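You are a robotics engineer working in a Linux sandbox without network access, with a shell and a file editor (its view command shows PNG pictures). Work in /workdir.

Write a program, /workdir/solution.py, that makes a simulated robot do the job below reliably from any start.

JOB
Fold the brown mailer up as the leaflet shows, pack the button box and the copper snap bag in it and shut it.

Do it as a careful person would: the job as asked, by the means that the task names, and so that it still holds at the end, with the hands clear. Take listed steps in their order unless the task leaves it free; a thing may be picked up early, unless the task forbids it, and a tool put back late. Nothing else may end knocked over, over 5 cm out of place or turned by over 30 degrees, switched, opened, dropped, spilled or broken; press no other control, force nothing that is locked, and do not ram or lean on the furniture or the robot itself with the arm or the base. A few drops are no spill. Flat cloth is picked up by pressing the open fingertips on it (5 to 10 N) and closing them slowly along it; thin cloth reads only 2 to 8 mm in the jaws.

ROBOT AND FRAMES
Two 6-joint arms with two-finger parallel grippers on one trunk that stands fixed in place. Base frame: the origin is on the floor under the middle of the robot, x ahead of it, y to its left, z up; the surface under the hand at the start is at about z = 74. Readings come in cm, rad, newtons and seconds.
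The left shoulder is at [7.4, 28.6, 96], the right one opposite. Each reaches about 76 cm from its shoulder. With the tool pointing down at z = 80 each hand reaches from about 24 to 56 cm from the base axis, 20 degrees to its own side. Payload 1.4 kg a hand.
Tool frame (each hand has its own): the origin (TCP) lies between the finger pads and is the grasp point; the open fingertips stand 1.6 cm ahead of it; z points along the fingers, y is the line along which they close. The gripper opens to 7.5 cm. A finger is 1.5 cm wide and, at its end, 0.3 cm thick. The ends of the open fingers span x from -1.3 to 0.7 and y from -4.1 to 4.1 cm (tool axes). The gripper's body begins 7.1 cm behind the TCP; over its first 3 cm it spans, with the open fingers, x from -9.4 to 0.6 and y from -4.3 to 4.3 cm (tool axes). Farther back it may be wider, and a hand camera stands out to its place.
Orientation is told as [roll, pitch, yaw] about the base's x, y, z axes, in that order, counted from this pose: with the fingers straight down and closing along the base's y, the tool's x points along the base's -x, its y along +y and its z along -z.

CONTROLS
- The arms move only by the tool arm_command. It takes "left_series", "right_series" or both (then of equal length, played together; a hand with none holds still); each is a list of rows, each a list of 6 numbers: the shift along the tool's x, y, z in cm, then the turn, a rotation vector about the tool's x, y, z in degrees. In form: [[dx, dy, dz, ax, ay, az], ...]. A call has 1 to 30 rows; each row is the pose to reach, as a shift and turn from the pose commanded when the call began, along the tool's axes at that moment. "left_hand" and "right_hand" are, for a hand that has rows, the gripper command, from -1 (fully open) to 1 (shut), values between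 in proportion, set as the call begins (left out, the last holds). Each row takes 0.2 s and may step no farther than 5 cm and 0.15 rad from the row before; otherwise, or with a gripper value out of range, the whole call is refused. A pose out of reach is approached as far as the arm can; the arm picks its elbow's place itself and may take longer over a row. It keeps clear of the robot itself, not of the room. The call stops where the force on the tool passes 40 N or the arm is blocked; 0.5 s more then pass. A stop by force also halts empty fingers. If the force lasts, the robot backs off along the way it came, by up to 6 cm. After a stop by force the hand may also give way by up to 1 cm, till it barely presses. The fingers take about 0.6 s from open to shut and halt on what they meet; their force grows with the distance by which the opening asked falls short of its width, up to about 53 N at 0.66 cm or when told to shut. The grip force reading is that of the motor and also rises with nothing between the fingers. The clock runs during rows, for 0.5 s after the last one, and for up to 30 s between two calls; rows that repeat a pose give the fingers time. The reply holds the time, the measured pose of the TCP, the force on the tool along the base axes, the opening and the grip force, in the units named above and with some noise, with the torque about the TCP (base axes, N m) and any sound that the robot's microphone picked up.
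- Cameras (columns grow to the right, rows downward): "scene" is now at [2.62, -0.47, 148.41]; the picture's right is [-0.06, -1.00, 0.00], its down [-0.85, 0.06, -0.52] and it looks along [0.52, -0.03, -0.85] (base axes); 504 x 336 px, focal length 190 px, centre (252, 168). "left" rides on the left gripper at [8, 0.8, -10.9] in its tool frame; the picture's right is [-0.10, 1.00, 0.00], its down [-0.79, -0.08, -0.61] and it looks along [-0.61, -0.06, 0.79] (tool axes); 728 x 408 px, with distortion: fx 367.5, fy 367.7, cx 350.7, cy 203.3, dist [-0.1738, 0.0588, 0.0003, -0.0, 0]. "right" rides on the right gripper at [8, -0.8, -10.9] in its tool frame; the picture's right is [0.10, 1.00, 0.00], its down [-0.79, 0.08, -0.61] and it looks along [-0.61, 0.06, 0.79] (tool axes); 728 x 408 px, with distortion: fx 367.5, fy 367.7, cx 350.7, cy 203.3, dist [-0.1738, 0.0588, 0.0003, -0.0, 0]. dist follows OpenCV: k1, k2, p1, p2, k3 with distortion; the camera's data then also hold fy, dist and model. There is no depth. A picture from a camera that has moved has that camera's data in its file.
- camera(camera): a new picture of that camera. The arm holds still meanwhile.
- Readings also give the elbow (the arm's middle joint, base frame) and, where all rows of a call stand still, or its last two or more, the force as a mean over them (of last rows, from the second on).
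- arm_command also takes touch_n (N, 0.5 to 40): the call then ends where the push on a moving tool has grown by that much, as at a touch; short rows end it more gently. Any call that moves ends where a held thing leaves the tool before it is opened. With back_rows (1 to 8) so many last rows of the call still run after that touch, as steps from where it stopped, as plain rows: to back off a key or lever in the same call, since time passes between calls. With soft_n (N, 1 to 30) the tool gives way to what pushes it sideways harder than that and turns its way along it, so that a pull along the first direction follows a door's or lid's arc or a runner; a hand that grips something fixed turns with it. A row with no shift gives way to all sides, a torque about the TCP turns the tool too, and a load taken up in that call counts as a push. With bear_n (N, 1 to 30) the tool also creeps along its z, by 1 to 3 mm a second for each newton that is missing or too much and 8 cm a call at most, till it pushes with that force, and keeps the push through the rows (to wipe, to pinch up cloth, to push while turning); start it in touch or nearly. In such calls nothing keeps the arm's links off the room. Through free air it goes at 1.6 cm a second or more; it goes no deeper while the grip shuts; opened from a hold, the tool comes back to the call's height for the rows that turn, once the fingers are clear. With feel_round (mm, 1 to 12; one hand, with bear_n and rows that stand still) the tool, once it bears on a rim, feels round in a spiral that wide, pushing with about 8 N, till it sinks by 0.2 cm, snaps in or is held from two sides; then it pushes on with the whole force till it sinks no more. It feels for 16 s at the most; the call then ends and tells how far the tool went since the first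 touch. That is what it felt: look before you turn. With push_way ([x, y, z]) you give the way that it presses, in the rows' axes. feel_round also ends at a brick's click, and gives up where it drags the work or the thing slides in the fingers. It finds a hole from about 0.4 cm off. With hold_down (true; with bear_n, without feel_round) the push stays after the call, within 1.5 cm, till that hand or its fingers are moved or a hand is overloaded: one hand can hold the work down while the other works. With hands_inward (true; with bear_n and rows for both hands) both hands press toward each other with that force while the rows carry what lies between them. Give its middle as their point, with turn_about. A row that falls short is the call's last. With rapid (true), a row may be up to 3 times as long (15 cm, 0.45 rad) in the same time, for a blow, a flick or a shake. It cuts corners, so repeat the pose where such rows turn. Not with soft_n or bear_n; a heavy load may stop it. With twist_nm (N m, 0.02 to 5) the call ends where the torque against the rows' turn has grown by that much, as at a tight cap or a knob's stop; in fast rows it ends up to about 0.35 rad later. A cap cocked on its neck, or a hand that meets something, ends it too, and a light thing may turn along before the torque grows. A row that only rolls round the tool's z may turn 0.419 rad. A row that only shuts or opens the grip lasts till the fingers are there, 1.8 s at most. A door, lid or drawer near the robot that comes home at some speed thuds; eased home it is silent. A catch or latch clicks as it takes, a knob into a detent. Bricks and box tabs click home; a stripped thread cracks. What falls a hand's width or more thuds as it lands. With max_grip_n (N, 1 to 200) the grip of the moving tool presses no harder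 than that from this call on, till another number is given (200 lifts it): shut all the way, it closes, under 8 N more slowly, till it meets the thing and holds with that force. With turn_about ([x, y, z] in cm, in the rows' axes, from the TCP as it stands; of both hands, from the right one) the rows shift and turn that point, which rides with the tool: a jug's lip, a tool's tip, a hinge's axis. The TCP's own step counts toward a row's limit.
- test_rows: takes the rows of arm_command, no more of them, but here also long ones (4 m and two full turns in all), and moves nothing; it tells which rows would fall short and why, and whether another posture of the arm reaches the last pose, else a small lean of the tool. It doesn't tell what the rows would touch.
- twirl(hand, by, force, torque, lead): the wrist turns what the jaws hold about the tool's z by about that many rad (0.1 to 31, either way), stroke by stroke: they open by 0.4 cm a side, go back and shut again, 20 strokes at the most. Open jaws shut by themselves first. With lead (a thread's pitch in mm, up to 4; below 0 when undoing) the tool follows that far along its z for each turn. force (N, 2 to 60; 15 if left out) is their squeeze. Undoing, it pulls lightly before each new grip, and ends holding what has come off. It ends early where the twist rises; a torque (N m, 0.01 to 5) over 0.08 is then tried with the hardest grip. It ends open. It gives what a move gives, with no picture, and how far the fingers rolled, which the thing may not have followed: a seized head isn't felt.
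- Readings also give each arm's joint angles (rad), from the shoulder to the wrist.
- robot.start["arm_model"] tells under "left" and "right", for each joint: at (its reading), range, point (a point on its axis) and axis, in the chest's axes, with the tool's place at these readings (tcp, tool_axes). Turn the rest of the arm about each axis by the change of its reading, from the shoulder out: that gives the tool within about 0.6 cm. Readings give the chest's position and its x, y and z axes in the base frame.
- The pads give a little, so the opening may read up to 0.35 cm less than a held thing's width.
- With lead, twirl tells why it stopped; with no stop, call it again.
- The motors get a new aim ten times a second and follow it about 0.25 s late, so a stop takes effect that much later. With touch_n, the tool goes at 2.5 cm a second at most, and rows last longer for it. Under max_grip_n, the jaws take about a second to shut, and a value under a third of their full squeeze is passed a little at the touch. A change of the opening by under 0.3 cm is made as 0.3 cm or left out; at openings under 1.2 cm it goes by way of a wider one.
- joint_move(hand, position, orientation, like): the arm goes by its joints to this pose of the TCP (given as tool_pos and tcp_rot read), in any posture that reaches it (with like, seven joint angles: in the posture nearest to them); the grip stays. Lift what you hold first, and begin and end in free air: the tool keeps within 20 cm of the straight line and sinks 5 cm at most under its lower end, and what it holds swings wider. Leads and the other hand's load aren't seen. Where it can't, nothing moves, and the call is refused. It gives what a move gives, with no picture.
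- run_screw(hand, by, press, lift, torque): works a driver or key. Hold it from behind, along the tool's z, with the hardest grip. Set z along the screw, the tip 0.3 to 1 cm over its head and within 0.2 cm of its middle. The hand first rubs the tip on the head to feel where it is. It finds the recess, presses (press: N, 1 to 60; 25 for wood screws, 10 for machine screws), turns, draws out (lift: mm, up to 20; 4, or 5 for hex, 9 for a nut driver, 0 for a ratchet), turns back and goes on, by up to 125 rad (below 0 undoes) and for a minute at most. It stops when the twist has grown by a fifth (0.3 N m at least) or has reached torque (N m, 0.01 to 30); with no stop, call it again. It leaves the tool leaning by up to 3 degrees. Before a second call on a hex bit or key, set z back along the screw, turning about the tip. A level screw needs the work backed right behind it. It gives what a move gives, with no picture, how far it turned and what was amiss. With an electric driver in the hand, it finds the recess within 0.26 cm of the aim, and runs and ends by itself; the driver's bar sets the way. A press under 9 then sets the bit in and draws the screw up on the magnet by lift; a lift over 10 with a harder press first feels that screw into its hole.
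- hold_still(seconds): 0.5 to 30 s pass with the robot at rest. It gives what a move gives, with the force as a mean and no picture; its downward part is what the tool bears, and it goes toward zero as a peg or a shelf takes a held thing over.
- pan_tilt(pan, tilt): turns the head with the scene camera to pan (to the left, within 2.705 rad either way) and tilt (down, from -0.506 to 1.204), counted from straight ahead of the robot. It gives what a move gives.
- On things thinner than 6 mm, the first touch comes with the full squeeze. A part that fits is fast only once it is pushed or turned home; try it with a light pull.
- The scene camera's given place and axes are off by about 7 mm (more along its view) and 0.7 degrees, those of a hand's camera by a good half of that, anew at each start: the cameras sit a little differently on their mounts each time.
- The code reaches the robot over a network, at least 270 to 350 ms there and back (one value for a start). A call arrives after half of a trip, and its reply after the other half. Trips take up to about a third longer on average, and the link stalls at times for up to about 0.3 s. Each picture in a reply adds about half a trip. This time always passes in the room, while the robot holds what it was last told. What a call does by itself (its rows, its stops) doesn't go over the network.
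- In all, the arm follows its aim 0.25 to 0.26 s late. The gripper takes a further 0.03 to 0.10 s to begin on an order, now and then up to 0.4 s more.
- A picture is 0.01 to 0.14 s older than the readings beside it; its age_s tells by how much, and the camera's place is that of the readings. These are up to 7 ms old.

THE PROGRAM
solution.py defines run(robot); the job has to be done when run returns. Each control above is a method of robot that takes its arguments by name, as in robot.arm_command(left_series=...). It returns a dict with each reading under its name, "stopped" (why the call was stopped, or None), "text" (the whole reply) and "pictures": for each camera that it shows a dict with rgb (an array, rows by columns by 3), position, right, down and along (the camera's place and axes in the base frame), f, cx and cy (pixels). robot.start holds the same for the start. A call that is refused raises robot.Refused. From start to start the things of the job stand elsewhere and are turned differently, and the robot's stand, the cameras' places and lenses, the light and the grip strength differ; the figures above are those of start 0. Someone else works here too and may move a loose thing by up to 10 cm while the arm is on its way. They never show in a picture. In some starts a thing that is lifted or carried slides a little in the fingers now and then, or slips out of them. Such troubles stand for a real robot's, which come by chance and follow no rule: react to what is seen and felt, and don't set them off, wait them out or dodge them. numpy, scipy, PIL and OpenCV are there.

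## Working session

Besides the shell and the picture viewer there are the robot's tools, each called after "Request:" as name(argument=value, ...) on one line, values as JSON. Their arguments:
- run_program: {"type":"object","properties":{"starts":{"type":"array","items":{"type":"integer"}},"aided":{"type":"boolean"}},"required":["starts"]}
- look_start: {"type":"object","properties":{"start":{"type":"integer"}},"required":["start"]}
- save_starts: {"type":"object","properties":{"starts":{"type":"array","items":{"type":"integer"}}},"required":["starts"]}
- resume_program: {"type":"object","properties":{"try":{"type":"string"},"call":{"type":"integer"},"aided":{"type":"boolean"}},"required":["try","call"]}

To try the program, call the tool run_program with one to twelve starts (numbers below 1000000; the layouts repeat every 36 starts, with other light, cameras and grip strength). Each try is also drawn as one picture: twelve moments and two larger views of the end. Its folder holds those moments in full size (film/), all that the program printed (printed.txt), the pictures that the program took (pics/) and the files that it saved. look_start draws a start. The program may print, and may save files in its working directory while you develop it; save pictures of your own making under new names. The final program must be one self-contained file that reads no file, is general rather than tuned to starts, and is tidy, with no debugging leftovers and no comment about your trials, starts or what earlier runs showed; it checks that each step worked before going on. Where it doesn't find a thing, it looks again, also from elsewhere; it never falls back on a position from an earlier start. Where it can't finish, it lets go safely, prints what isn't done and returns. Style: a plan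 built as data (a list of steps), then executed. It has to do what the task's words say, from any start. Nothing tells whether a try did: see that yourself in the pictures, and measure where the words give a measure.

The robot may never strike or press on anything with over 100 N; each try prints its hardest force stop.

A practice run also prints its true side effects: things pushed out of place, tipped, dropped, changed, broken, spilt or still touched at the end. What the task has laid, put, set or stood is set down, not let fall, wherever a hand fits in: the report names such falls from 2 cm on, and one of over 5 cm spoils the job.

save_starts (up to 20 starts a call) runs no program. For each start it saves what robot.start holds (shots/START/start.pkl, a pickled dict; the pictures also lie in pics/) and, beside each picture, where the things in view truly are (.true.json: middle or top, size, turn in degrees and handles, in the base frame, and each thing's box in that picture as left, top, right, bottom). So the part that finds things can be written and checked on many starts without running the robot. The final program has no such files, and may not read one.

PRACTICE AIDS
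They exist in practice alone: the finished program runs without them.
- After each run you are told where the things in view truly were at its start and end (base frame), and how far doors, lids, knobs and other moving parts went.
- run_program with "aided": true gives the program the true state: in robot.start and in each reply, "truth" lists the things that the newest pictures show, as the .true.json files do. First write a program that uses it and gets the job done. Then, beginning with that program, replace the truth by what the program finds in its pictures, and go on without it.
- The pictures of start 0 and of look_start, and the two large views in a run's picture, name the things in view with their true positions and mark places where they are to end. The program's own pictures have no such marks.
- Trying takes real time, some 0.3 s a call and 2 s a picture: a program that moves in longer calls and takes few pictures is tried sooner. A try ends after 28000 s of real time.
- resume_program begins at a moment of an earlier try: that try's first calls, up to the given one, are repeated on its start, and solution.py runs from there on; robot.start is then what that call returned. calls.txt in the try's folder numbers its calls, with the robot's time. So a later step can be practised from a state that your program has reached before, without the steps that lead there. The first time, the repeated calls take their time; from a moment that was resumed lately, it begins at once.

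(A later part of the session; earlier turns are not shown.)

```bash
cd /workdir && cat src/i_walls.py src/j_pack.py
```

```text
# ------------------------------------------------------------------------------- folding the walls

def across(d, x, pitch=0):
    """Maker of Aims for work on a flap that points along d, with the tool's x along the crease.

    A fingertip (at offset from the tool's middle, outwards) comes to r along d, height w and `along`
    the crease; the tool leans outwards by lean and pushes with force (along d, upwards, along x).
    """
    outwards = np.sign(cross(UP, x) @ d)

    def aim(r, w, lean, offset=0., along=0., force=(0, 0, 0)):
        z = -d * sind(lean) - UP * cosd(lean)
        return tip_aim(d * r + UP * w + x * along, z * cosd(pitch) - x * sind(pitch), x * cosd(pitch) + z * sind(pitch),
                       outwards * offset, np.column_stack([d, UP, x])[:, :len(force)] @ force)
    return aim


def end_flap(job, way):
    """The hand and the Aim maker for the lid's end (way 1) or the front's (-1) of a sideways blank."""
    sense = np.sign(job.M[0, 0])
    return 'left' if sense * way > 0 else 'right', across(way * Y, -sense * X)


def lift_flap(job, name):
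    """Pin the card behind a crease with one finger and lever the flap's edge up with the other."""
    way, hinge, edge, along = {'tuck': (1, TUCK_CREASE, TUCK_EDGE, 2.5), 'front': (-1, HALF_WIDTH, FRONT_EDGE, 3)}[name]
    hand, at = end_flap(job, way)
    reach, height = (edge - hinge) * polar(max(job.folds[name], 0))
    r = hinge + reach - 6.85

    def pinning(lean, gap, outer_push=0):
        inner = at(r, CARD, lean, gap / 2, along, (0, -12))
        outer = at(r + gap, 0, lean, -gap / 2, along, (0, -outer_push))
        return Aim(inner.T, inner.wrench + outer.wrench)

    top = next((lean for lean in range(-42, -20, 3) if reach_margin(hand, job.M @ pinning(lean, 6).T) > 8), -21)
    job.to(hand, at(r, 3 + height, 2.3, 3.75, along), 7.5)
    job.do(hand, [at(r, CARD, 2.3, 3.75, along), pinning(2.3, 7.5, 4)], shift=1)
    job.do(hand, [pinning(2.6, 6.6, 4)] * 9, reach - 0.45, max_grip_n=15)
    job.do(hand, [pinning(top, 6.3)] * 5, turn=8.4)
    job.do(hand, [at(r, CARD, top, 3.75, along)], 7.5, max_grip_n=200)
    job.do(hand, [at(r, 2, top + 5, 3.75, along), at(r, 7, 0, 3.75, along)], shift=2.5)


def swing(at, radii, angles, moment, lean=55, along=0.):
    """Aims that push the front or back wall round its crease with this moment (N cm)."""
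    return [at(*[HALF_WIDTH, 0.15] + r * polar(k) + 0.25 * polar(k - 90), lean, 0, along, moment / r * polar(k + 90))
            for r, k in np.broadcast(radii, angles)]


def raise_front_and_back(job):
    """Fold the front and back walls far over, so that they spring back to upright."""
    (one, front), (two, back) = end_flap(job, -1), end_flap(job, 1)
    folds, over = job.folds, [105, 120, 135]
    front_down = lambda force: front(*[HALF_WIDTH, 0.15] + 4.6 * polar(143), 62, 0, 2.3, force)
    back_down = lambda force: back(*[HALF_WIDTH, 0.15] + 5.1 * polar(143), 62, 0, 0, force)
    r, lean = (2.5, 55) if folds['back'] < 25 else (1, 0)
    job.to(two, back(r + 3.7 * sind(lean), 6.5, lean), 0)
    job.do(two, [back(r, 1.3, lean), back(r, 0.44, lean), back(r, 0.44, lean, force=(0, -12))], shift=1.2)
    job.to(one, front(14, 7, 55, 0, 2.3), 0)
    job.do(one, [front(12.5, 0.6, 55, 0, 2.3), front(9.9, 0.6, 55, 0, 2.3)], shift=1.2)
    job.do(one, swing(front, 4.8, range(15, 91, 15), 13, along=2.3) + swing(front, 4.8, over, 15, along=2.3))
    job.do(one, [front(*[HALF_WIDTH, 0.15] + 4.6 * polar(138), 62, 0, 2.3, (-6, -12))])
    if folds['back'] < 25:
        job.do(two, [back(r, 0.5, lean), back(5, 4, 55), back(29, 7, 55), back(28.3, 2.5, 55)], shift=2.5)
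        job.do(two, [back(28, 0.6, 55), back(24.4, 0.6, 55)], shift=1.2)
        job.do(two, swing(back, [19.2, 19, 18.7, 18.4], [12, 24, 36, 48], 12)
               + swing(back, [18.2, 18, 17.7, 17.4, 17.2], [62, 76, 88, 100, 110], 14))
        job.hands.wait(4)
        job.do(two, swing(back, [17.5, 18, 19, 21, 22], [100, 85, 70, 58, 45], 0) + [back(22, 5, 58)], shift=3)
    else:
        job.do(two, [back(r, 0.5, lean), back(r, 9, lean)], shift=2.5)
        job.to(two, back(22, 5, 58), 0)
    job.do(two, swing(back, 5.3, [25], 0, 58) + swing(back, 5.3, range(40, 101, 15), 14)
           + swing(back, 5.3, [112, 125, 138], 16) + [back_down((-7, -14))])
    job.hands.wait(8)
    job.both({one: [front_down((-9, -20))], two: [back_down((-9, -20))]})
    job.hands.wait(8)
    job.both({one: [front_down((-2, -3))], two: [back_down((-2, -3))]})
    returning = [137, 120, 105, 90, 75]
    job.both({one: swing(front, 4.8, returning, 0, along=2.3) + [front(14, 9, 55)],
              two: swing(back, 5.3, returning, 0) + [back(14, 9, 55)]})


def from_side(hand, lean):
    """The tool's z and x for a hand that leans to its own side of the facing box, camera outwards."""
    return np.array([-SIDE[hand] * sind(lean), 0, -cosd(lean)]), SIDE[hand] * X


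@contextlib.contextmanager
def holding(job, hand, leaning, upright, approach=9):
    """Take a panel between the fingers as it leans, and meanwhile hold it upright and push it down."""
    job.to(hand, leaning.back(approach), 3.6)
    job.do(hand, [Aim(leaning.T), Aim(upright.T)], shift=2)
    job.do(hand, [Aim(upright.T)] * 3, 0, max_grip_n=200)
    job.do(hand, [upright])
    yield upright
    job.do(hand, [Aim(upright.T)])
    job.do(hand, [Aim(upright.T)] * 2, 3)
    job.do(hand, [upright.back(9)], shift=2.5)


def holding_front_wall(job, hand):
    grip = tip_aim([4 * SIDE[hand], -HALF_WIDTH, 4.5], *from_side(hand, 45), 0, -10 * UP)
    return holding(job, hand, pose(-4.8 * cosd(job.folds['front']) * Y) @ grip, grip, 7)


def holding_lid(job, hand, push):
    """This also keeps the back wall upright, and so its ears low enough for a side wall to roll over them."""
    grip = tip_aim([6.3 * SIDE[hand], HALF_WIDTH, 10], *from_side(hand, 70), 0, -push * UP)
    lean = 6.2 * cosd(job.folds['back']) + 4.5 * cosd(job.folds['back'] + job.folds['lid'])
    return holding(job, hand, pose(lean * Y) @ grip, grip, 10)


def fold_ears(job, hand):
    """Swing both ears of one side far in, while the other hand holds the box."""
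    side = across(SIDE[hand] * X, -Y, 22)

    def at(k, moment=0., radius=3.7, w=2.4):
        r, v = crease + radius * polar(-k) + (0.3 + 0.65 * abs(cosd(k))) * polar(90 - k)
        return side(r, w, 50, 0, way * v, moment / radius * np.array([-sind(k), 0, -way * cosd(k)]))

    with holding_front_wall(job, OTHER[hand]):
        for wall, way, fold in (('front', 1, 90), ('back', -1, job.folds['back'])):
            crease = [EAR_CREASE, HALF_WIDTH + 2.4 * cosd(fold - 6)]
            if job.folds[f'{hand} {wall} ear'] < EAR_IN:
                job.to(hand, at(-18, 0, 6.5, 7), 0)
                job.do(hand, [at(-18, 0, 6), at(-18)], shift=2)
                job.do(hand, [at(k, 4) for k in np.linspace(0, 147, 10)])
                job.hands.wait(5)
                job.do(hand, [at(k) for k in np.linspace(147, 75, 5)] + [side(15, 5, 50, 0, way * 2)], shift=2)


def crease_side(job, hand):
    """Tip the box to get a finger under a side wall, stand the wall up and bend its inner part level."""
    side, holder, hinge = across(SIDE[hand] * X, -Y, 22), OTHER[hand], np.array([HALF_LENGTH, 0.15])

    def at(wall, inner, moment=8., radius=2.6):
        arm = radius * polar(wall + inner)
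        point = 6.1 * polar(wall) + 0.67 * polar(wall + 0.8 * inner) + arm + 0.45 * polar(wall + inner - 90)
        lever = point if wall < 90 else arm
        return side(*hinge + point, 55, 0, 1, moment * lever[::-1] * [-1, 1] / (lever @ lever))

    with holding_lid(job, holder, 7) as grip:
        job.to(hand, side(25, 7, 55, 0, 1), 0)
        job.do(holder, [about(SIDE[holder] * HALF_LENGTH * X, SIDE[holder] * Y, 6) @ Aim(grip.T)])
        job.do(hand, [side(23.5, 0.8, 55, 0, 1), side(20.3, 0.8, 55, 0, 1)], shift=1.2)
        job.do(holder, [grip])
        job.do(hand, [at(wall, 15, 8, np.interp(wall, [24, 72], [4.5, 2.6])) for wall in range(0, 86, 12)]
               + [at(91, inner) for inner in (15, 35, 55, 75, 92)])
        job.hands.wait(3)
        job.do(hand, [at(90, 80, 0), at(75, 70, 0), at(60, 60, 0), at(45, 40, 0), side(21, 12, 55, 0, 1)], shift=2.5)


def roll_side(job, hand):
    """Stand a side wall up with one finger and pinch its inner part down with the other until it clicks."""
    side, start, clicks = across(SIDE[hand] * X, -Y, 31), job.folds[f'{hand} outer'], job.hands.clicks

    def behind(wall, lean, radius=4.8, push=0., back=0.):
        point = [HALF_LENGTH, 0.15] + radius * polar(wall) + 0.2 * polar(wall - 90) + back * polar(90 - lean)
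        return side(*point, lean, -2.5, 0.8, push * polar(wall + 90))

    def astride(lean, gap, depth=3.):
        return side(*[9, 6.3] - depth * polar(90 - lean), lean, -gap / 2, 0.8)

    with holding_lid(job, OTHER[hand], 7):
        job.to(hand, behind(start - 8, 126 - start, back=6), 5)
        job.do(hand, [behind(start - 8, 126 - start)]
               + [behind(wall, 118 - wall, push=2) for wall in np.linspace(start, 91, 5)])
        job.do(hand, [behind(91, 0, 4.6, 1), astride(-16, 5, 1.8)])
        for gap, depth in ((3.8, 2.6), (2.8, 3)):
            job.do(hand, [astride(-16, gap, depth)] * 2, gap)
        job.do(hand, [astride(-16, 1.9)] * 4, 0, max_grip_n=25)
        for force in (35, 200, 200):
            if job.hands.clicks == clicks:
                job.do(hand, [astride(0, 1)] * 3, 0, max_grip_n=force)
                job.do(hand, [astride(-20, 2)] * 2, 0, max_grip_n=25)
        job.do(hand, [astride(-8, 1.5)] * 2, 3, max_grip_n=200)
        job.do(hand, [astride(-8, 1.5, -5)], shift=2.5)


# ------------------------------------------------------------------------------------------ packing

PACKING_PITCH = 33      # the gripper's body then keeps off the open lid, and its camera off the front wall


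def busy_ground(job):
    """Points on the table that the mailer is yet to sweep over, or that the hands come down on."""
    goal, upright = sideways(job), {'front': 90, 'back': 90}
    points = [mailer_points(M, job.folds)[::7] for M in glide(job.M, goal, BLANK_MIDDLE)]
    points += [mailer_points(M, upright)[::7] for M in glide(goal, FACING, 0 * UP)]
    points += [apply(goal, grid(range(-7, 8), range(-22, 37), [0])),
               apply(FACING, grid(range(-32, 33), range(-6, 3), [0]))]
    return cKDTree(np.vstack(points)[:, :2])


def grasp_at(T, heading, pitch=PACKING_PITCH, roll=0):
    """Aim for the jaws round a thing that lies at T; heading counts from its long side."""
    R = rot(UP, heading) @ rot(X, roll) @ rot(Y, -pitch)
    return T @ tip_on((0.15 + 3 * abs(sind(roll))) * UP, R @ -UP, R @ -X)


def grasp_room(job, item, aim):
    """How well a grasp can be reached, and how clear of the table and the room it keeps; good above 0."""
    margin = min(reach_margin(item.hand, aim.back(d).T) for d in (0, 7)) - 4
    if margin < 0:
        return margin
    body = np.vstack(arm_parts(item.hand, aim.T, 7.5)[2:])
    near = job.room.obstacles[np.abs(job.room.obstacles - aim.T[:3, 3]).max(1) < 30]
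    return min(margin / 4, body[:, 2].min() - TABLE - 1, cKDTree(body).query(near)[0].min(initial=9) - 1.5)


def packing_grasp(job, item, T):
    """The better of the two grasps by which a thing can go straight into the box: its room and its angles."""
    return max((grasp_room(job, item, grasp_at(T, heading)), heading, PACKING_PITCH, 0) for heading in (0, 180))


def any_grasp(job, item):
    options = itertools.product((0, 180), (0, -10, 10, -20, 20), (PACKING_PITCH, 15, 0, -15, -30, 40, 45), (0, -15, 15))
    return max((min(grasp_room(job, item, grasp_at(item.T, end + skew, pitch, roll)), 1.5) - abs(skew) / 20
                - abs(pitch - PACKING_PITCH) / 100 - abs(roll) / 10, end + skew, pitch, roll)
               for end, skew, pitch, roll in options)


def lies_ready(job, item):
    return item.T is not None and packing_grasp(job, item, item.T)[0] > -0.5


def lies_clear(job, item):
    return item.moved or item.T is not None and busy_ground(job).query(item.points(item.T)[:, :2])[0].min() > 1.5


def overhead(item):
    """The steepest view of a thing that its hand can get."""
    headings = [yaw_of(frame(UP, item.T[:3, 3] - arm_base(item.hand))) + turn for turn in (0, -40, 40, -80, 80)]
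    aims = [pose(item.T[:3, 3], rot(UP, heading)) @ sighting(item.hand, UP, 0, pitch, 0, distance)
            for pitch in (0, 10, 20, 30) for distance in (31, 25) for heading in headings]
    return max(aims, key=lambda aim: min(reach_margin(item.hand, aim.T), 4))


def pick_up(job, item, choose):
    """Look from above and once more from just behind, then take the thing across its width; gives the angles."""
    hand, hands = item.hand, job.hands
    for _ in range(4):
        job.fly({hand: overhead(item)}, {hand: 7.5})
        T, score = item.seek(job.view_beside_mailer(hand), item.T[:3, 3], 5, 6)
        if score < item.likeness - 0.1:
            job.find(item)
            continue
        item.T = T
        room, *angles = choose()
        if room < -3:
            raise Trouble(f'the {item.name} is out of reach')
        grasp = grasp_at(item.T, *angles)
        job.fly({hand: grasp.back(7)})
        T, score = item.seek(job.view_beside_mailer(hand), item.T[:3, 3], 3, 6)
        if score > item.likeness - 0.2 and np.linalg.norm(apply(T, item.core * X) - apply(item.T, item.core * X)) < 1.5:
            break
    else:
        raise Trouble(f'the {item.name} was not made out from near')
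    hands.move({hand: [grasp.back(4), grasp]}, shift=1.2)
    hands.move({hand: [grasp] * 6}, {hand: 0}, max_grip_n=18)
    item.gripped = True
    if not item.gaps[0] < hands.gap(hand) < item.gaps[1]:
        raise Trouble(f'the {item.name} is not in the jaws')
    item.in_hand = inverse(grasp.T) @ item.T @ pose(0 * UP, rot(UP, angles[0] - 180 * round(angles[0] / 180)))
    job.load = item
    return angles


def carry(job, item, path, **options):
    """Move a held thing through Aims in the base frame."""
    if not job.hands.move({item.hand: path}, **options) or job.hands.gap(item.hand) < item.gaps[0]:
        job.load, item.T = None, None
        raise Trouble(f'the {item.name} slipped out')


def set_down(job, item, aim, opening):
    hand, hands = item.hand, job.hands
    carry(job, item, [Aim(aim.T, np.r_[-UP, 0, 0, 0])], shift=0.8)
    job.load, item.T = None, aim.T @ item.in_hand
    hands.move({hand: [aim] * 3}, {hand: opening}, max_grip_n=200)


def move_aside(job, item):
    """Put a thing on the nearest free spot, pointing at the arm so that it is easy to take again."""
    if item.T is None:
        return job.find(item)
    busy, base = busy_ground(job), arm_base(item.hand)
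    spots = grid(range(26, 62, 2), -SIDE[item.hand] * np.arange(14, 52, 2), [TABLE])

    def worth(spot):
        T = on_table(*spot[:2], yaw_of(frame(UP, spot - base)))
        points = item.points(T)
        clear = min(busy.query(points[:, :2])[0].min() - 3, job.room.margin(points).min() - 4, 0)
        handy = min(0, packing_grasp(job, item, T)[0] - 1)
        return 30 * (clear + handy) - np.linalg.norm(spot - item.T[:3, 3]), yaw_of(T)

    spot = max(spots, key=worth)
    heading, *lean = pick_up(job, item, lambda: any_grasp(job, item))
    place = grasp_at(on_table(*spot[:2], worth(spot)[1]), 0, *lean)
    carry(job, item, [grasp_at(item.T, heading, *lean).up(1.2), place.up(1.2)], shift=2)
    set_down(job, item, place, 7.5)
    job.hands.move({item.hand: [place.back(7)]}, shift=2)
    item.moved = True


def pack(job, item):
    """Carry a thing low to the side of the box, lift it in and set it down against the back wall."""
    hand = item.hand

    def at(u, v, height, raised=0.):
        tilt = rot(Y, -3 * SIDE[hand]) @ rot(X, raised) @ rot(UP, 90)
        return job.M @ grasp_at(pose([u, v, CARD + 0.2 + height], tilt), 0)

    u, beside = item.berth, 18 * SIDE[hand]
    angles = pick_up(job, item, lambda: packing_grasp(job, item, item.T))
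    carry(job, item, [grasp_at(item.T, *angles).up(4)])
    carry(job, item, job.route(hand, at(beside, -1, 4, 6), item.gaps[1], job.obstacles(item)), shift=3, turn=6)
    carry(job, item, [at(beside, -1, 8.5, 6), at(u, -1, 8.5, 6)], shift=2.5)
    carry(job, item, [at(u, 0.35, 7, 6), at(u, 0.45, 4, 4), at(u, 0.45, 1), at(u, 0.9, 0.3)], shift=1)
    set_down(job, item, at(u, 0.9, 0), item.gaps[1] + 0.5)
    job.hands.move({hand: [at(u, 0.45, 3), at(u, -1, 7, 6), at(u, -2.5, 10, 6)]}, shift=1.2)
    item.T = None
```

```bash
cd /workdir && cat src/k_lid.py src/l_plan.py src/z_dev.py; cat runs/102_start163/steps.txt
```

```text
# --------------------------------------------------------------------------------- shutting the lid

RIDDEN = 10.5      # the fingers come lower than this unless a wing has caught on a wall


def pushing(hand, lean, pitch):
    """The tool's z and x for a hand that leans to its own side and points ahead, camera to the robot."""
    z = from_side(hand, lean)[0]
    return z * cosd(pitch) + Y * sind(pitch), z * sind(pitch) - Y * cosd(pitch)


def upwards(k):
    """Direction that leans from the vertical towards the front wall by k."""
    return np.array([0, -sind(k), cosd(k)])


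def push_wing(job, hand):
    """Swing a wing so far over that it springs back to just inside the wall; farther if it fell short before."""
    s, angle = SIDE[hand], job.folds[f'{hand} wing']
    far = {'left': 172, 'right': 161}[hand] + (min(25, 1.7 * (95 - angle)) if angle > 60 else 0)

    def at(k, moment=0., radius=4.1, w=11.8):
        along, normal = np.array([s * cosd(k), -sind(k), 0]), np.array([-s * sind(k), -cosd(k), 0])
        point = [s * WING_CREASE, 5.25, w] + radius * along - (0.3 + 0.6 * abs(cosd(k))) * normal
        return tip_aim(point, *pushing(hand, 72, np.interp(k, [0, 150], [8, 42])), 0, moment / radius * normal)

    job.to(hand, at(-20, 0, 8, 15), 0)
    job.do(hand, [at(-20, 0, 7), at(-20)], shift=2)
    job.do(hand, [at(k, 7) for k in np.linspace(0, far, 13)])
    job.hands.wait(5)
    job.do(hand, [at(k) for k in np.linspace(150, 80, 6)] + [at(40, 0, 8)], shift=2.5)


def holding_tuck(job, hand):
    crease, u = LID_HINGE + LID_DEPTH * UP, 4.3 * SIDE[hand] * X
    upright = about(crease, X, job.folds['tuck']) @ tip_aim(crease + u + 2.9 * UP, *from_side(hand, 60)).T
    grip = Aim(upright, np.r_[-3 * UP, cross(crease + u - upright[:3, 3], -3 * UP)])
    return holding(job, hand, about(LID_HINGE, X, job.folds['lid']) @ grip, grip)


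def fold_wing(job, hand):
    """The other hand holds the lid or, if its own wing is already in the way, the tuck flap."""
    holder = OTHER[hand]
    with holding_tuck(job, holder) if job.folds[f'{holder} wing'] > 30 else holding_lid(job, holder, 5):
        push_wing(job, hand)


def fold_tuck(job):
    def at(k, moment=0., radius=4.3, u=3., higher=0.):
        point = LID_HINGE + [u, 0, LID_DEPTH + higher] + radius * upwards(k)
        return tip_aim(point - (0.45 + 0.3 * abs(cosd(k))) * upwards(k + 90),
                       *pushing('right', 62, np.interp(k, [0, 130], [8, 44])), 0, moment / radius * upwards(k + 90))

    with holding_lid(job, 'left', 5):
        job.to('right', at(-10, u=12, higher=6), 0)
        job.do('right', [at(-10, higher=4), at(-10)], shift=2)
        for start in (10, 45):      # the first push only softens the crease
            job.do('right', [at(k, 13.5) for k in np.linspace(start, 103, 8)])
            job.hands.wait(5)
            job.do('right', [at(80, 6), at(60), at(35)], shift=2.5)
        job.do('right', [at(35, u=12, higher=3)], shift=2.5)


def shut_lid(job):
    """Ride the lid down with the fingers astride its end, the front one keeping the tuck flap bent."""
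    hand, hinge = 'right', LID_HINGE + 2 * X

    def finger(point, lean, offset, force):
        z = -upwards(lean) * cosd(28) - X * sind(28)
        return tip_aim(point, z, X, offset * np.sign(frame(z, X)[1, 1]), force)

    def on_tuck(lid, tuck, lean, gap, force=(0, 0, 0), radius=3.7):
        point = hinge + LID_DEPTH * upwards(lid) + radius * upwards(lid + tuck) + 0.2 * upwards(lid + tuck - 90)
        return finger(point, lean, -gap / 2, force)

    def on_top(lid, lean, force=0., off=0.2):
        point = hinge + (LID_DEPTH - 2.8) * upwards(lid) + off * upwards(lid - 90)
        return finger(point, lean, 1.95, force * upwards(lid + 90))

    def riding(lid):
        weight = 15.5 / (LID_DEPTH * sind(lid) + 3.6 * sind(lid + 112))
        return on_tuck(lid, 112, np.interp(lid, [8, 30, 70], [-3, 2, 34]), 3.9, (0, 0.3, -weight), 3.6)

    start = on_tuck(job.folds['lid'], max(job.folds['tuck'], 60), 10, 4.6)
    job.to(hand, pose([0, 0.5, 4]) @ Aim(start.T), 4.6)
    job.do(hand, [start], shift=2)
    job.do(hand, [on_tuck(6, tuck, np.interp(tuck, [60, 110], [10, 0]), 4.6,
                          np.interp(tuck, [60, 100], [0.55, 3.65]) * upwards(tuck + 96))
                  for tuck in range(70, 111, 10)])
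    bending = 3.9 * upwards(210)
    job.do(hand, [on_tuck(8, 112, -3, 3.9, bending + (1.31 - bending @ upwards(98)) * upwards(98), 3.6)] * 2, 3.9)
    job.do(hand, [riding(lid) for lid in (15, 22, 30, 38, 46, 55, 62, 66, 70)])
    if job.height(hand) > RIDDEN:
        job.do(hand, [riding(lid) for lid in (55, 38, 22)] + [Aim(start.T), start.up(5)])
        raise Trouble('the lid caught on a wall')
    job.do(hand, [on_top(72, 15, 2), on_top(74, 5, 2), on_top(80, 5, 3), on_top(85, 5, 3), on_top(90, 5, 8)])
    job.hands.wait(8)
    job.do(hand, [on_top(90, 5, 0, 6)], shift=2)


def press_lid(job):
    at = lambda w, force=0.: tip_on(np.array([0, -3, 6.4 + w]), *from_side('right', 20), -force * UP)
    job.to('right', at(5), 0)
    job.do('right', [at(1)])
    job.do('right', [at(0), at(0, 10)], shift=0.4)
    job.hands.wait(4)
    job.pressed = job.height('right') < 6.9
    job.do('right', [at(0), at(5)])


# ----------------------------------------------------------------------------------------- the plan

LIFTED, UPRIGHT, EAR_IN, SIDE_BENT, WING_IN, TUCK_BENT = 13, 80, 70, 30, 89, 50
TRIES = 6

Step = namedtuple('Step', 'what act done changes')


def make_plan(job):
    """Stages of steps.  In a stage the first step not done is taken, until the last one is done."""
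    def past(least, *names):
        return lambda: all(job.folds[name] > least for name in names)

    def either(*tests):
        return lambda: any(test() for test in tests)

    def placing(what, act, goal, shift, turn, *arguments):
        def done():
            leeway = max(1, job.tries[what] / 2.5)      # what does not get better has to do
            return job.lies_at(goal(job), shift * leeway, turn * leeway)
        return step(what, act, done, {}, *arguments)

    def step(what, act, done, changes=None, *arguments):
        return Step(what, lambda: act(job, *arguments), done, changes)

    def for_item(what, act, done, item, changes=None):
        return step(what.format(item.name), act, lambda: done(job, item), changes, item)

    def facing(shift, turn):
        return placing('turn the box to face the robot', turn_box, lambda job: FACING, shift, turn, FACING)

    plan = [[*(for_item('move the {} out of the way', move_aside, lies_clear, item) for item in job.items),
             placing('lay the blank sideways', lay_sideways, sideways, 3.5, 12)],
            [placing('lay the blank sideways', lay_sideways, sideways, 4.5, 15),
             step('lift the tuck flap', lift_flap, either(past(LIFTED, 'tuck'), past(25, 'back')),
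                  {'tuck': 18}, 'tuck'),
             step('lift the front wall', lift_flap, past(LIFTED, 'front'), {'front': 18}, 'front'),
             step('fold the front and back walls up', raise_front_and_back, past(UPRIGHT, 'front', 'back'),
                  {'front': 88, 'back': 87, **{name: -10 for name in NAMES if 'ear' in name}})]]
    for hand in HANDS:
        ears = f'{hand} front ear', f'{hand} back ear'
        plan.append([facing(2, 4),
                     step(f'fold the {hand} ears in', fold_ears, past(EAR_IN, *ears), dict.fromkeys(ears, 84), hand)])
    for hand in HANDS[::-1]:
        outer, top, inner = f'{hand} outer', f'{hand} top', f'{hand} inner'
        plan.append([facing(3, 6),
                     step(f'fold the {hand} wall up', crease_side, past(SIDE_BENT, outer), {outer: 49, top: 49}, hand),
                     step(f'roll the {hand} wall in', roll_side, past(ROLLED, outer),
                          {outer: 90, top: 90, inner: 90}, hand)])
    for item in job.items:
        plan.append([facing(3, 6),
                     for_item('lay the {} ready', move_aside, lies_ready, item),
                     for_item('pack the {}', pack, lambda job, item: item.packed, item, changes={})])
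    shut = {'lid': 90, 'tuck': 89}
    plan.append([facing(4.5, 8),
                 step('fold the right wing', fold_wing, past(WING_IN, 'right wing'), {'right wing': 94}, 'right'),
                 step('fold the tuck flap', fold_tuck, either(past(TUCK_BENT, 'tuck'), past(30, 'left wing')),
                      {'tuck': 55}),
                 step('fold the left wing', fold_wing, past(WING_IN, 'left wing'), {'left wing': 92}, 'left'),
                 step('shut the lid', shut_lid, past(75, 'lid'), shut)])
    plan.append([step('press the lid home', press_lid, lambda: job.pressed and job.folds['lid'] > 85, shut)])
    return plan


def take_step(job, step):
    print(step.what)
    try:
        step.act()
    except Trouble as trouble:
        print(f'  {trouble}')
        job.let_go()
    if step.changes is not None:
        job.look(step.changes)


def run_stage(job, stage):
    job.tries.clear()
    while not stage[-1].done():
        step = next(step for step in stage if not step.done())
        job.tries[step.what] += 1
        if job.tries[step.what] > TRIES:
            raise Trouble(f'could not {step.what}')
        take_step(job, step)


def run(robot):
    job = Job(robot)
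    plan = make_plan(job)
    try:
        job.survey()
        while plan:
            run_stage(job, plan[0])
            plan.pop(0)
    except Trouble as trouble:
        print(f'Stopped: {trouble}.  Not done: {"; ".join(stage[-1].what for stage in plan)}.')
        job.let_go()
    else:
        print('The mailer is folded, packed and shut.')


# ================================================================================== development hook
import pickle, time, os, traceback
USE_TRUTH = 'always'
D = dict(truth={}, G=np.eye(4), n=0, calls=0, old={}, stage=0, job=None, tag='survey')
TN = {'front': 'front wall', 'back': 'back wall', 'lid': 'lid', 'tuck': 'tuck flap'}
for _h in HANDS:
    for _k, _v in {'outer': 'outer wall', 'top': 'wall top', 'inner': 'inner wall', 'back ear': 'back ear', 'front ear': 'front ear', 'wing': 'lid wing'}.items():
        TN[f'{_h} {_k}'] = f'{_h} {_v}'
SHORT = {k: ''.join(w[0].upper() if w in HANDS else w[:2] for w in k.split()) for k in TN}
f1 = lambda v: ','.join(f'{x:.1f}' for x in np.ravel(v))
def log(*a):
    with open('log.txt', 'a') as f: print(*a, file=f)
def true_state():
    T = D['truth']
    if 'brown mailer' not in T: return None, None
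    t = T['brown mailer']
    return D['G'] @ on_table(*t['centre'][:2], t['yaw']), {k: T['brown mailer ' + v]['now'] for k, v in TN.items() if 'brown mailer ' + v in T}
def true_item(item):
    t = D['truth'].get(item.name)
    return t and D['G'] @ pose(t['centre'], rot(UP, t.get('yaw', 909) + 90 * ('bag' in item.name)))
_call = Hands.call
def call(self, control, **a):
    r = _call(self, control, **a); D['calls'] += 1; D['last'] = r; old = dict(self.command)
    for h in HANDS:
        if h + '_series' in a: self.command[h] = self.read(h) if r['stopped'] else self.command[h] @ twist(np.array(a[h + '_series'][-1]))
    for t in r.get('truth') or []: D['truth'][t['name']] = t
    M, F = true_state()
    if control != 'camera':
        s = ''
        if M is not None:
            now = {SHORT[k]: round(v) for k, v in F.items()}; now['M'] = f1([*M[:2, 3], round(yaw_of(M))])
            for it in D['job'].items:
                T = true_item(it)
                if T is not None: now[it.name.split()[-1]] = f1([*T[:3, 3], round(yaw_of(T))])
            s = ' '.join(f'{k}={v}' for k, v in now.items() if v != D['old'].get(k, 0)); D['old'] = now
        tips = ' '.join(f"{h[0]}{len(a[h + '_series'])} {f1(apply(inverse(D['job'].M) @ self.true(h), [0, 0, 1.6]))} e{f1(D['job'].M[:3, :3].T @ (apply(self.true(h), [0, 0, 1.6]) - apply(self.goal[h].T, [0, 0, 1.6])))} g{self.gap(h):.1f} F{np.linalg.norm(self.reply[h + '_wrist_force']):.0f}" for h in HANDS if h + '_series' in a)
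        log(D['calls'], f"{self.reply['t']:.0f}", tips or control, '|', s, (r.get('stopped') or '')[:60], *re.findall(r'row[\d, ]* \(row.*?short by [\d.]+ cm|click|thud', r['text']))
    self.command.update(old)
    return r
Hands.call = call
_take = Eyes.take
def take(self, camera):
    view = _take(self, camera); H = self.hands; D['n'] += 1
    pickle.dump(dict(pic=D['last']['pictures'][camera], cam=camera, tag=D['tag'], way=dict(H.way), read={h: H.read(h) for h in HANDS}, gap={h: H.gap(h) for h in HANDS},
                     truth=dict(D['truth']), G=D['G'], state=self.state.copy(), spread=self.spread.copy(), colours=dict(self.colours), mounts=self.mounts, changes=D.get('changes'),
                     items={i.name: i.T for i in D['job'].items}), open(f"p{D['n']:03d}_{camera}.pkl", 'wb'))
    return view
Eyes.take = take
_track = getattr(Eyes, 'track', None)
def track(self, views, changes):
    M, F = true_state()
    ok = USE_TRUTH == 'always' or _track(self, views, changes)
    D['seen'] = f'est {f1([self.state[FOLD[k]] for k in changes])} M {f1(self.state[STAND])}' if ok else 'LOST'
    if not ok: log('   lost')
    if M is None: return ok
    est = dict(zip(NAMES[1:], self.state[FOLDS])); off = inverse(M) @ on_table(*self.state[STAND])
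    wrong = {SHORT[k]: round(est[k] - v) for k, v in F.items() if abs(est[k] - v) > 4}
    D['seen'] = f"off {f1([*off[:2, 3], yaw_of(off)])} {wrong or ''}"
    if USE_TRUTH == 'always':
        D['seen'] = f"moved {f1(-np.array([*off[:2, 3], yaw_of(off)]))}"
        self.state[STAND] = *M[:2, 3], yaw_of(M); self.state[FOLDS] = [F.get(k, est[k]) for k in NAMES[1:]]
    return ok
Eyes.track = track
_look = Job.try_look
def look(self, changes):
    D['changes'] = changes; ok = _look(self, changes); D['changes'] = None
    return ok
Job.try_look = look
_wait = Hands.wait
def wait(self, seconds):
    _wait(self, seconds)
    if seconds >= 4 and 'tuck' in D['tag']:
        for c in ('scene', 'right'): D['job'].eyes.take(c)
Hands.wait = wait
_seek = Item.seek
def seek(self, view, *a):
    T, score = _seek(self, view, *a); true = true_item(self)
    if T is not None: log('   seek', self.name, view.camera, f'{score:.2f}', f1(T[:2, 3]), round(yaw_of(T)), '' if true is None else f'off {f1((T - true)[:2, 3])} {wrap(yaw_of(T) - yaw_of(true)):.0f}')
    return T, score
Item.seek = seek
key = lambda r: f"/workdir/dev/states/{r['t']:.2f}_{f1(r['left_tool_pos'])}_{f1(r['right_tool_pos'])}.pkl"
def save(job):
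    job.hands.wait(0.5); H, E = job.hands, job.eyes; plain = lambda o: {k: v for k, v in vars(o).items() if k not in ('robot', 'reply', 'goal', 'hands', 'sheet', 'looks')}
    try: pickle.dump(dict(H=plain(H), goal={h: vars(a) for h, a in H.goal.items()}, E=plain(E), room=plain(job.room), items=[plain(i) for i in job.items], pressed=job.pressed,
                     D={k: D[k] for k in ('truth', 'G', 'calls', 'stage', 'n')}), open(key(H.reply), 'wb'))
    except OSError as e: log(e)
_init = Job.__init__
def init(self, robot):
    D['job'] = self
    if robot.start['t'] > 0: robot.start['pictures'] = {h: dict(position=[0, 0, 0], along=[0, 0, 1], right=[1, 0, 0]) for h in HANDS}
    _init(self, robot)
Job.__init__ = init
_survey = Job.survey
def survey(job):
    start = job.hands.robot.start
    if start['t'] > 0:
        S = pickle.load(open(max(__import__('glob').glob(f"/workdir/dev/states/{start['t']:.2f}_*"), key=os.path.getmtime), 'rb')); vars(job.hands).update(S['H']); vars(job.eyes).update(S['E']); D.update(S['D']); D['skip'] = D['stage']; D['stage'] = 0
        job.hands.goal = {h: Aim(**a) for h, a in S['goal'].items()}; job.pressed = S['pressed']
        job.room = Room.__new__(Room); vars(job.room).update(S['room']); job.room.sheet = Sheet([50, 0], np.array([35, 75]), 1)
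        for i, s in zip(job.items, S['items']): vars(i).update(s)
        return
    _survey(job); M, F = true_state()
    if M is not None: D['G'] = job.M @ inverse(M)
    save(job); print(f"[{D['calls']}] edge {job.room.edge:.0f} far {job.room.far:.0f} M {f1(job.eyes.state[STAND])} G {f1([*(job.M - M)[:2, 3], yaw_of(D['G'])]) if M is not None else ''}")
Job.survey = survey
_run_stage = run_stage
def run_stage(job, stage):
    if D['stage'] >= STOP_STAGE: raise SystemExit
    if D['stage'] >= D.get('skip', 0): _run_stage(job, stage)
    D['stage'] += 1
_take_step = take_step
def take_step(job, step):
    log('#', step.what); D['tag'] = step.what; D['seen'] = ''; t0 = time.process_time()
    import io
    out = io.StringIO()
    try:
        with contextlib.redirect_stdout(out): _take_step(job, step)
    finally:
        F = true_state()[1] or job.folds; trouble = ' '.join(out.getvalue().split('\n')[1:]).strip()
        line = f"{step.what.replace('the ', '')[:22]}: {' '.join(f'{F.get(k, -99):.0f}' for k in step.changes or {})} {D['seen']} {trouble}"
    save(job); line = f"[{D['calls']}] {line}"; log('>', line, f'cpu {time.process_time() - t0:.1f}'); D.setdefault('lines', []).append(line)
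    with open('steps.txt', 'a') as f: print(line, file=f)
_run = run
def run(robot):
    try: _run(robot)
    except SystemExit: pass
    except Exception: print(traceback.format_exc()[-500:])
    print('last:', *D.get('lines', [''])[-1:], f"t={D['job'].hands.reply['t']:.0f}")
STOP_STAGE = 99
[36] move button box out of:   
[45] lay blank sideways:  off -0.0,0.1,-0.1  
[57] lift tuck flap: 20 off -0.0,0.0,-0.1  
[69] lift front wall: 13 off 0.1,0.0,-0.3  
[81] lift front wall: 28 off 0.1,0.1,-0.4  
[100] fold front and back wa: 82 0 0 -4 0 -4 off 0.0,0.0,0.1  stopped in row 17 (right hand): the arm was blocked (forearm on something outside); the commanded pose is now the measured one
[122] fold front and back wa: 97 0 0 -45 0 -45 off 0.0,0.0,0.3 {'Rfrea': 43} 
[142] fold front and back wa: 97 0 0 -45 0 -45 off 0.0,0.1,0.6 {'Rfrea': 34} stopped in row 3 (right hand): the arm was blocked (hand on something outside); the commanded pose is now the measured one
[162] fold front and back wa: 97 0 0 -45 0 -45 off -0.0,0.1,0.4 {'Rfrea': 33} stopped in row 4 (right hand): the arm was blocked (hand on something outside); the commanded pose is now the measured one
[178] fold front and back wa: 97 0 0 -45 0 -45 off -0.0,0.1,0.2 {'Rfrea': 29} stopped in row 17 (right hand): the arm was blocked; the commanded pose is now the measured one
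[191] lay blank sideways:  off 0.1,0.0,0.2 {'Rin': 4, 'Rfrea': 28} 
[214] fold front and back wa: 97 87 -11 -45 -11 -45 off 0.1,0.1,-0.2 {'Rfrea': 18} 
[227] turn box to face robot:  off 0.1,-0.1,0.0 {'Rfrea': 18} 
[240] turn box to face robot:  off 0.0,-0.2,-0.2 {'Rfrea': 16} 
[263] fold left ears in: -45 78 off 0.1,-0.2,0.1 {'Lbaea': -25, 'Rfrea': 15} 
[286] fold left ears in: -45 78 off 0.1,-0.4,-0.0 {'Lfrea': 128, 'Rfrea': 13} 
[309] fold right ears in: -45 79 off 0.2,-0.5,0.2 {'fr': 4, 'Lfrea': 128, 'Rfrea': 127} 
[329] fold right wall up: 47 52 off 0.0,-0.2,-0.1 {'Lfrea': 129, 'Rfrea': 128} 
[352] roll right wall in: 90 91 88 off -0.1,-0.7,-1.0 {'fr': 8, 'li': -5, 'Lfrea': 128, 'Rfrea': 145, 'Rwi': -4} 
[372] fold left wall up: 48 56 off -0.0,-0.7,-0.9 {'fr': 9, 'li': -7, 'Lto': 9, 'Lin': -5, 'Lbaea': -12, 'Lfrea': 130, 'Rfrea': 143, 'Rwi': -5} 
[395] roll left wall in: 90 93 86 off 0.1,-0.9,1.2 {'fr': 10, 'li': -7, 'Lfrea': 141, 'Rfrea': 141, 'Rwi': -5} 
[408] turn box to face robot:  off 0.0,-0.1,0.3 {'Lfrea': 157, 'Rfrea': 157} 
[427] pack button box:  off 0.1,0.1,-0.0 {'Lfrea': 157, 'Rfrea': 157} 
[444] pack copper snap bag:  off 0.1,0.1,-0.1 {'Lfrea': 157, 'Rfrea': 157} the copper snap bag slipped out
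[447] lay copper snap bag re:   
[466] pack copper snap bag:  off 0.1,0.0,-0.4 {'Lfrea': 157, 'Rfrea': 157} 
[484] fold right wing: 96 off 0.1,-0.3,-0.9 {'Lfrea': 157, 'Rfrea': 157} 
[510] fold tuck flap: 63 off 0.1,-0.1,0.1 {'Lfrea': 157, 'Rfrea': 157} 
[528] fold left wing: 101 off 0.1,-0.2,0.4 {'Lfrea': 157, 'Rfrea': 157} 
[542] shut lid: 91 88 off 0.1,-0.4,-0.8 {'tu': -10, 'Lfrea': 156, 'Rfrea': 156} 
[552] press lid home: 91 88 off 0.0,-0.3,-1.3 {'tu': -11, 'Lfrea': 156, 'Rfrea': 156} 
```

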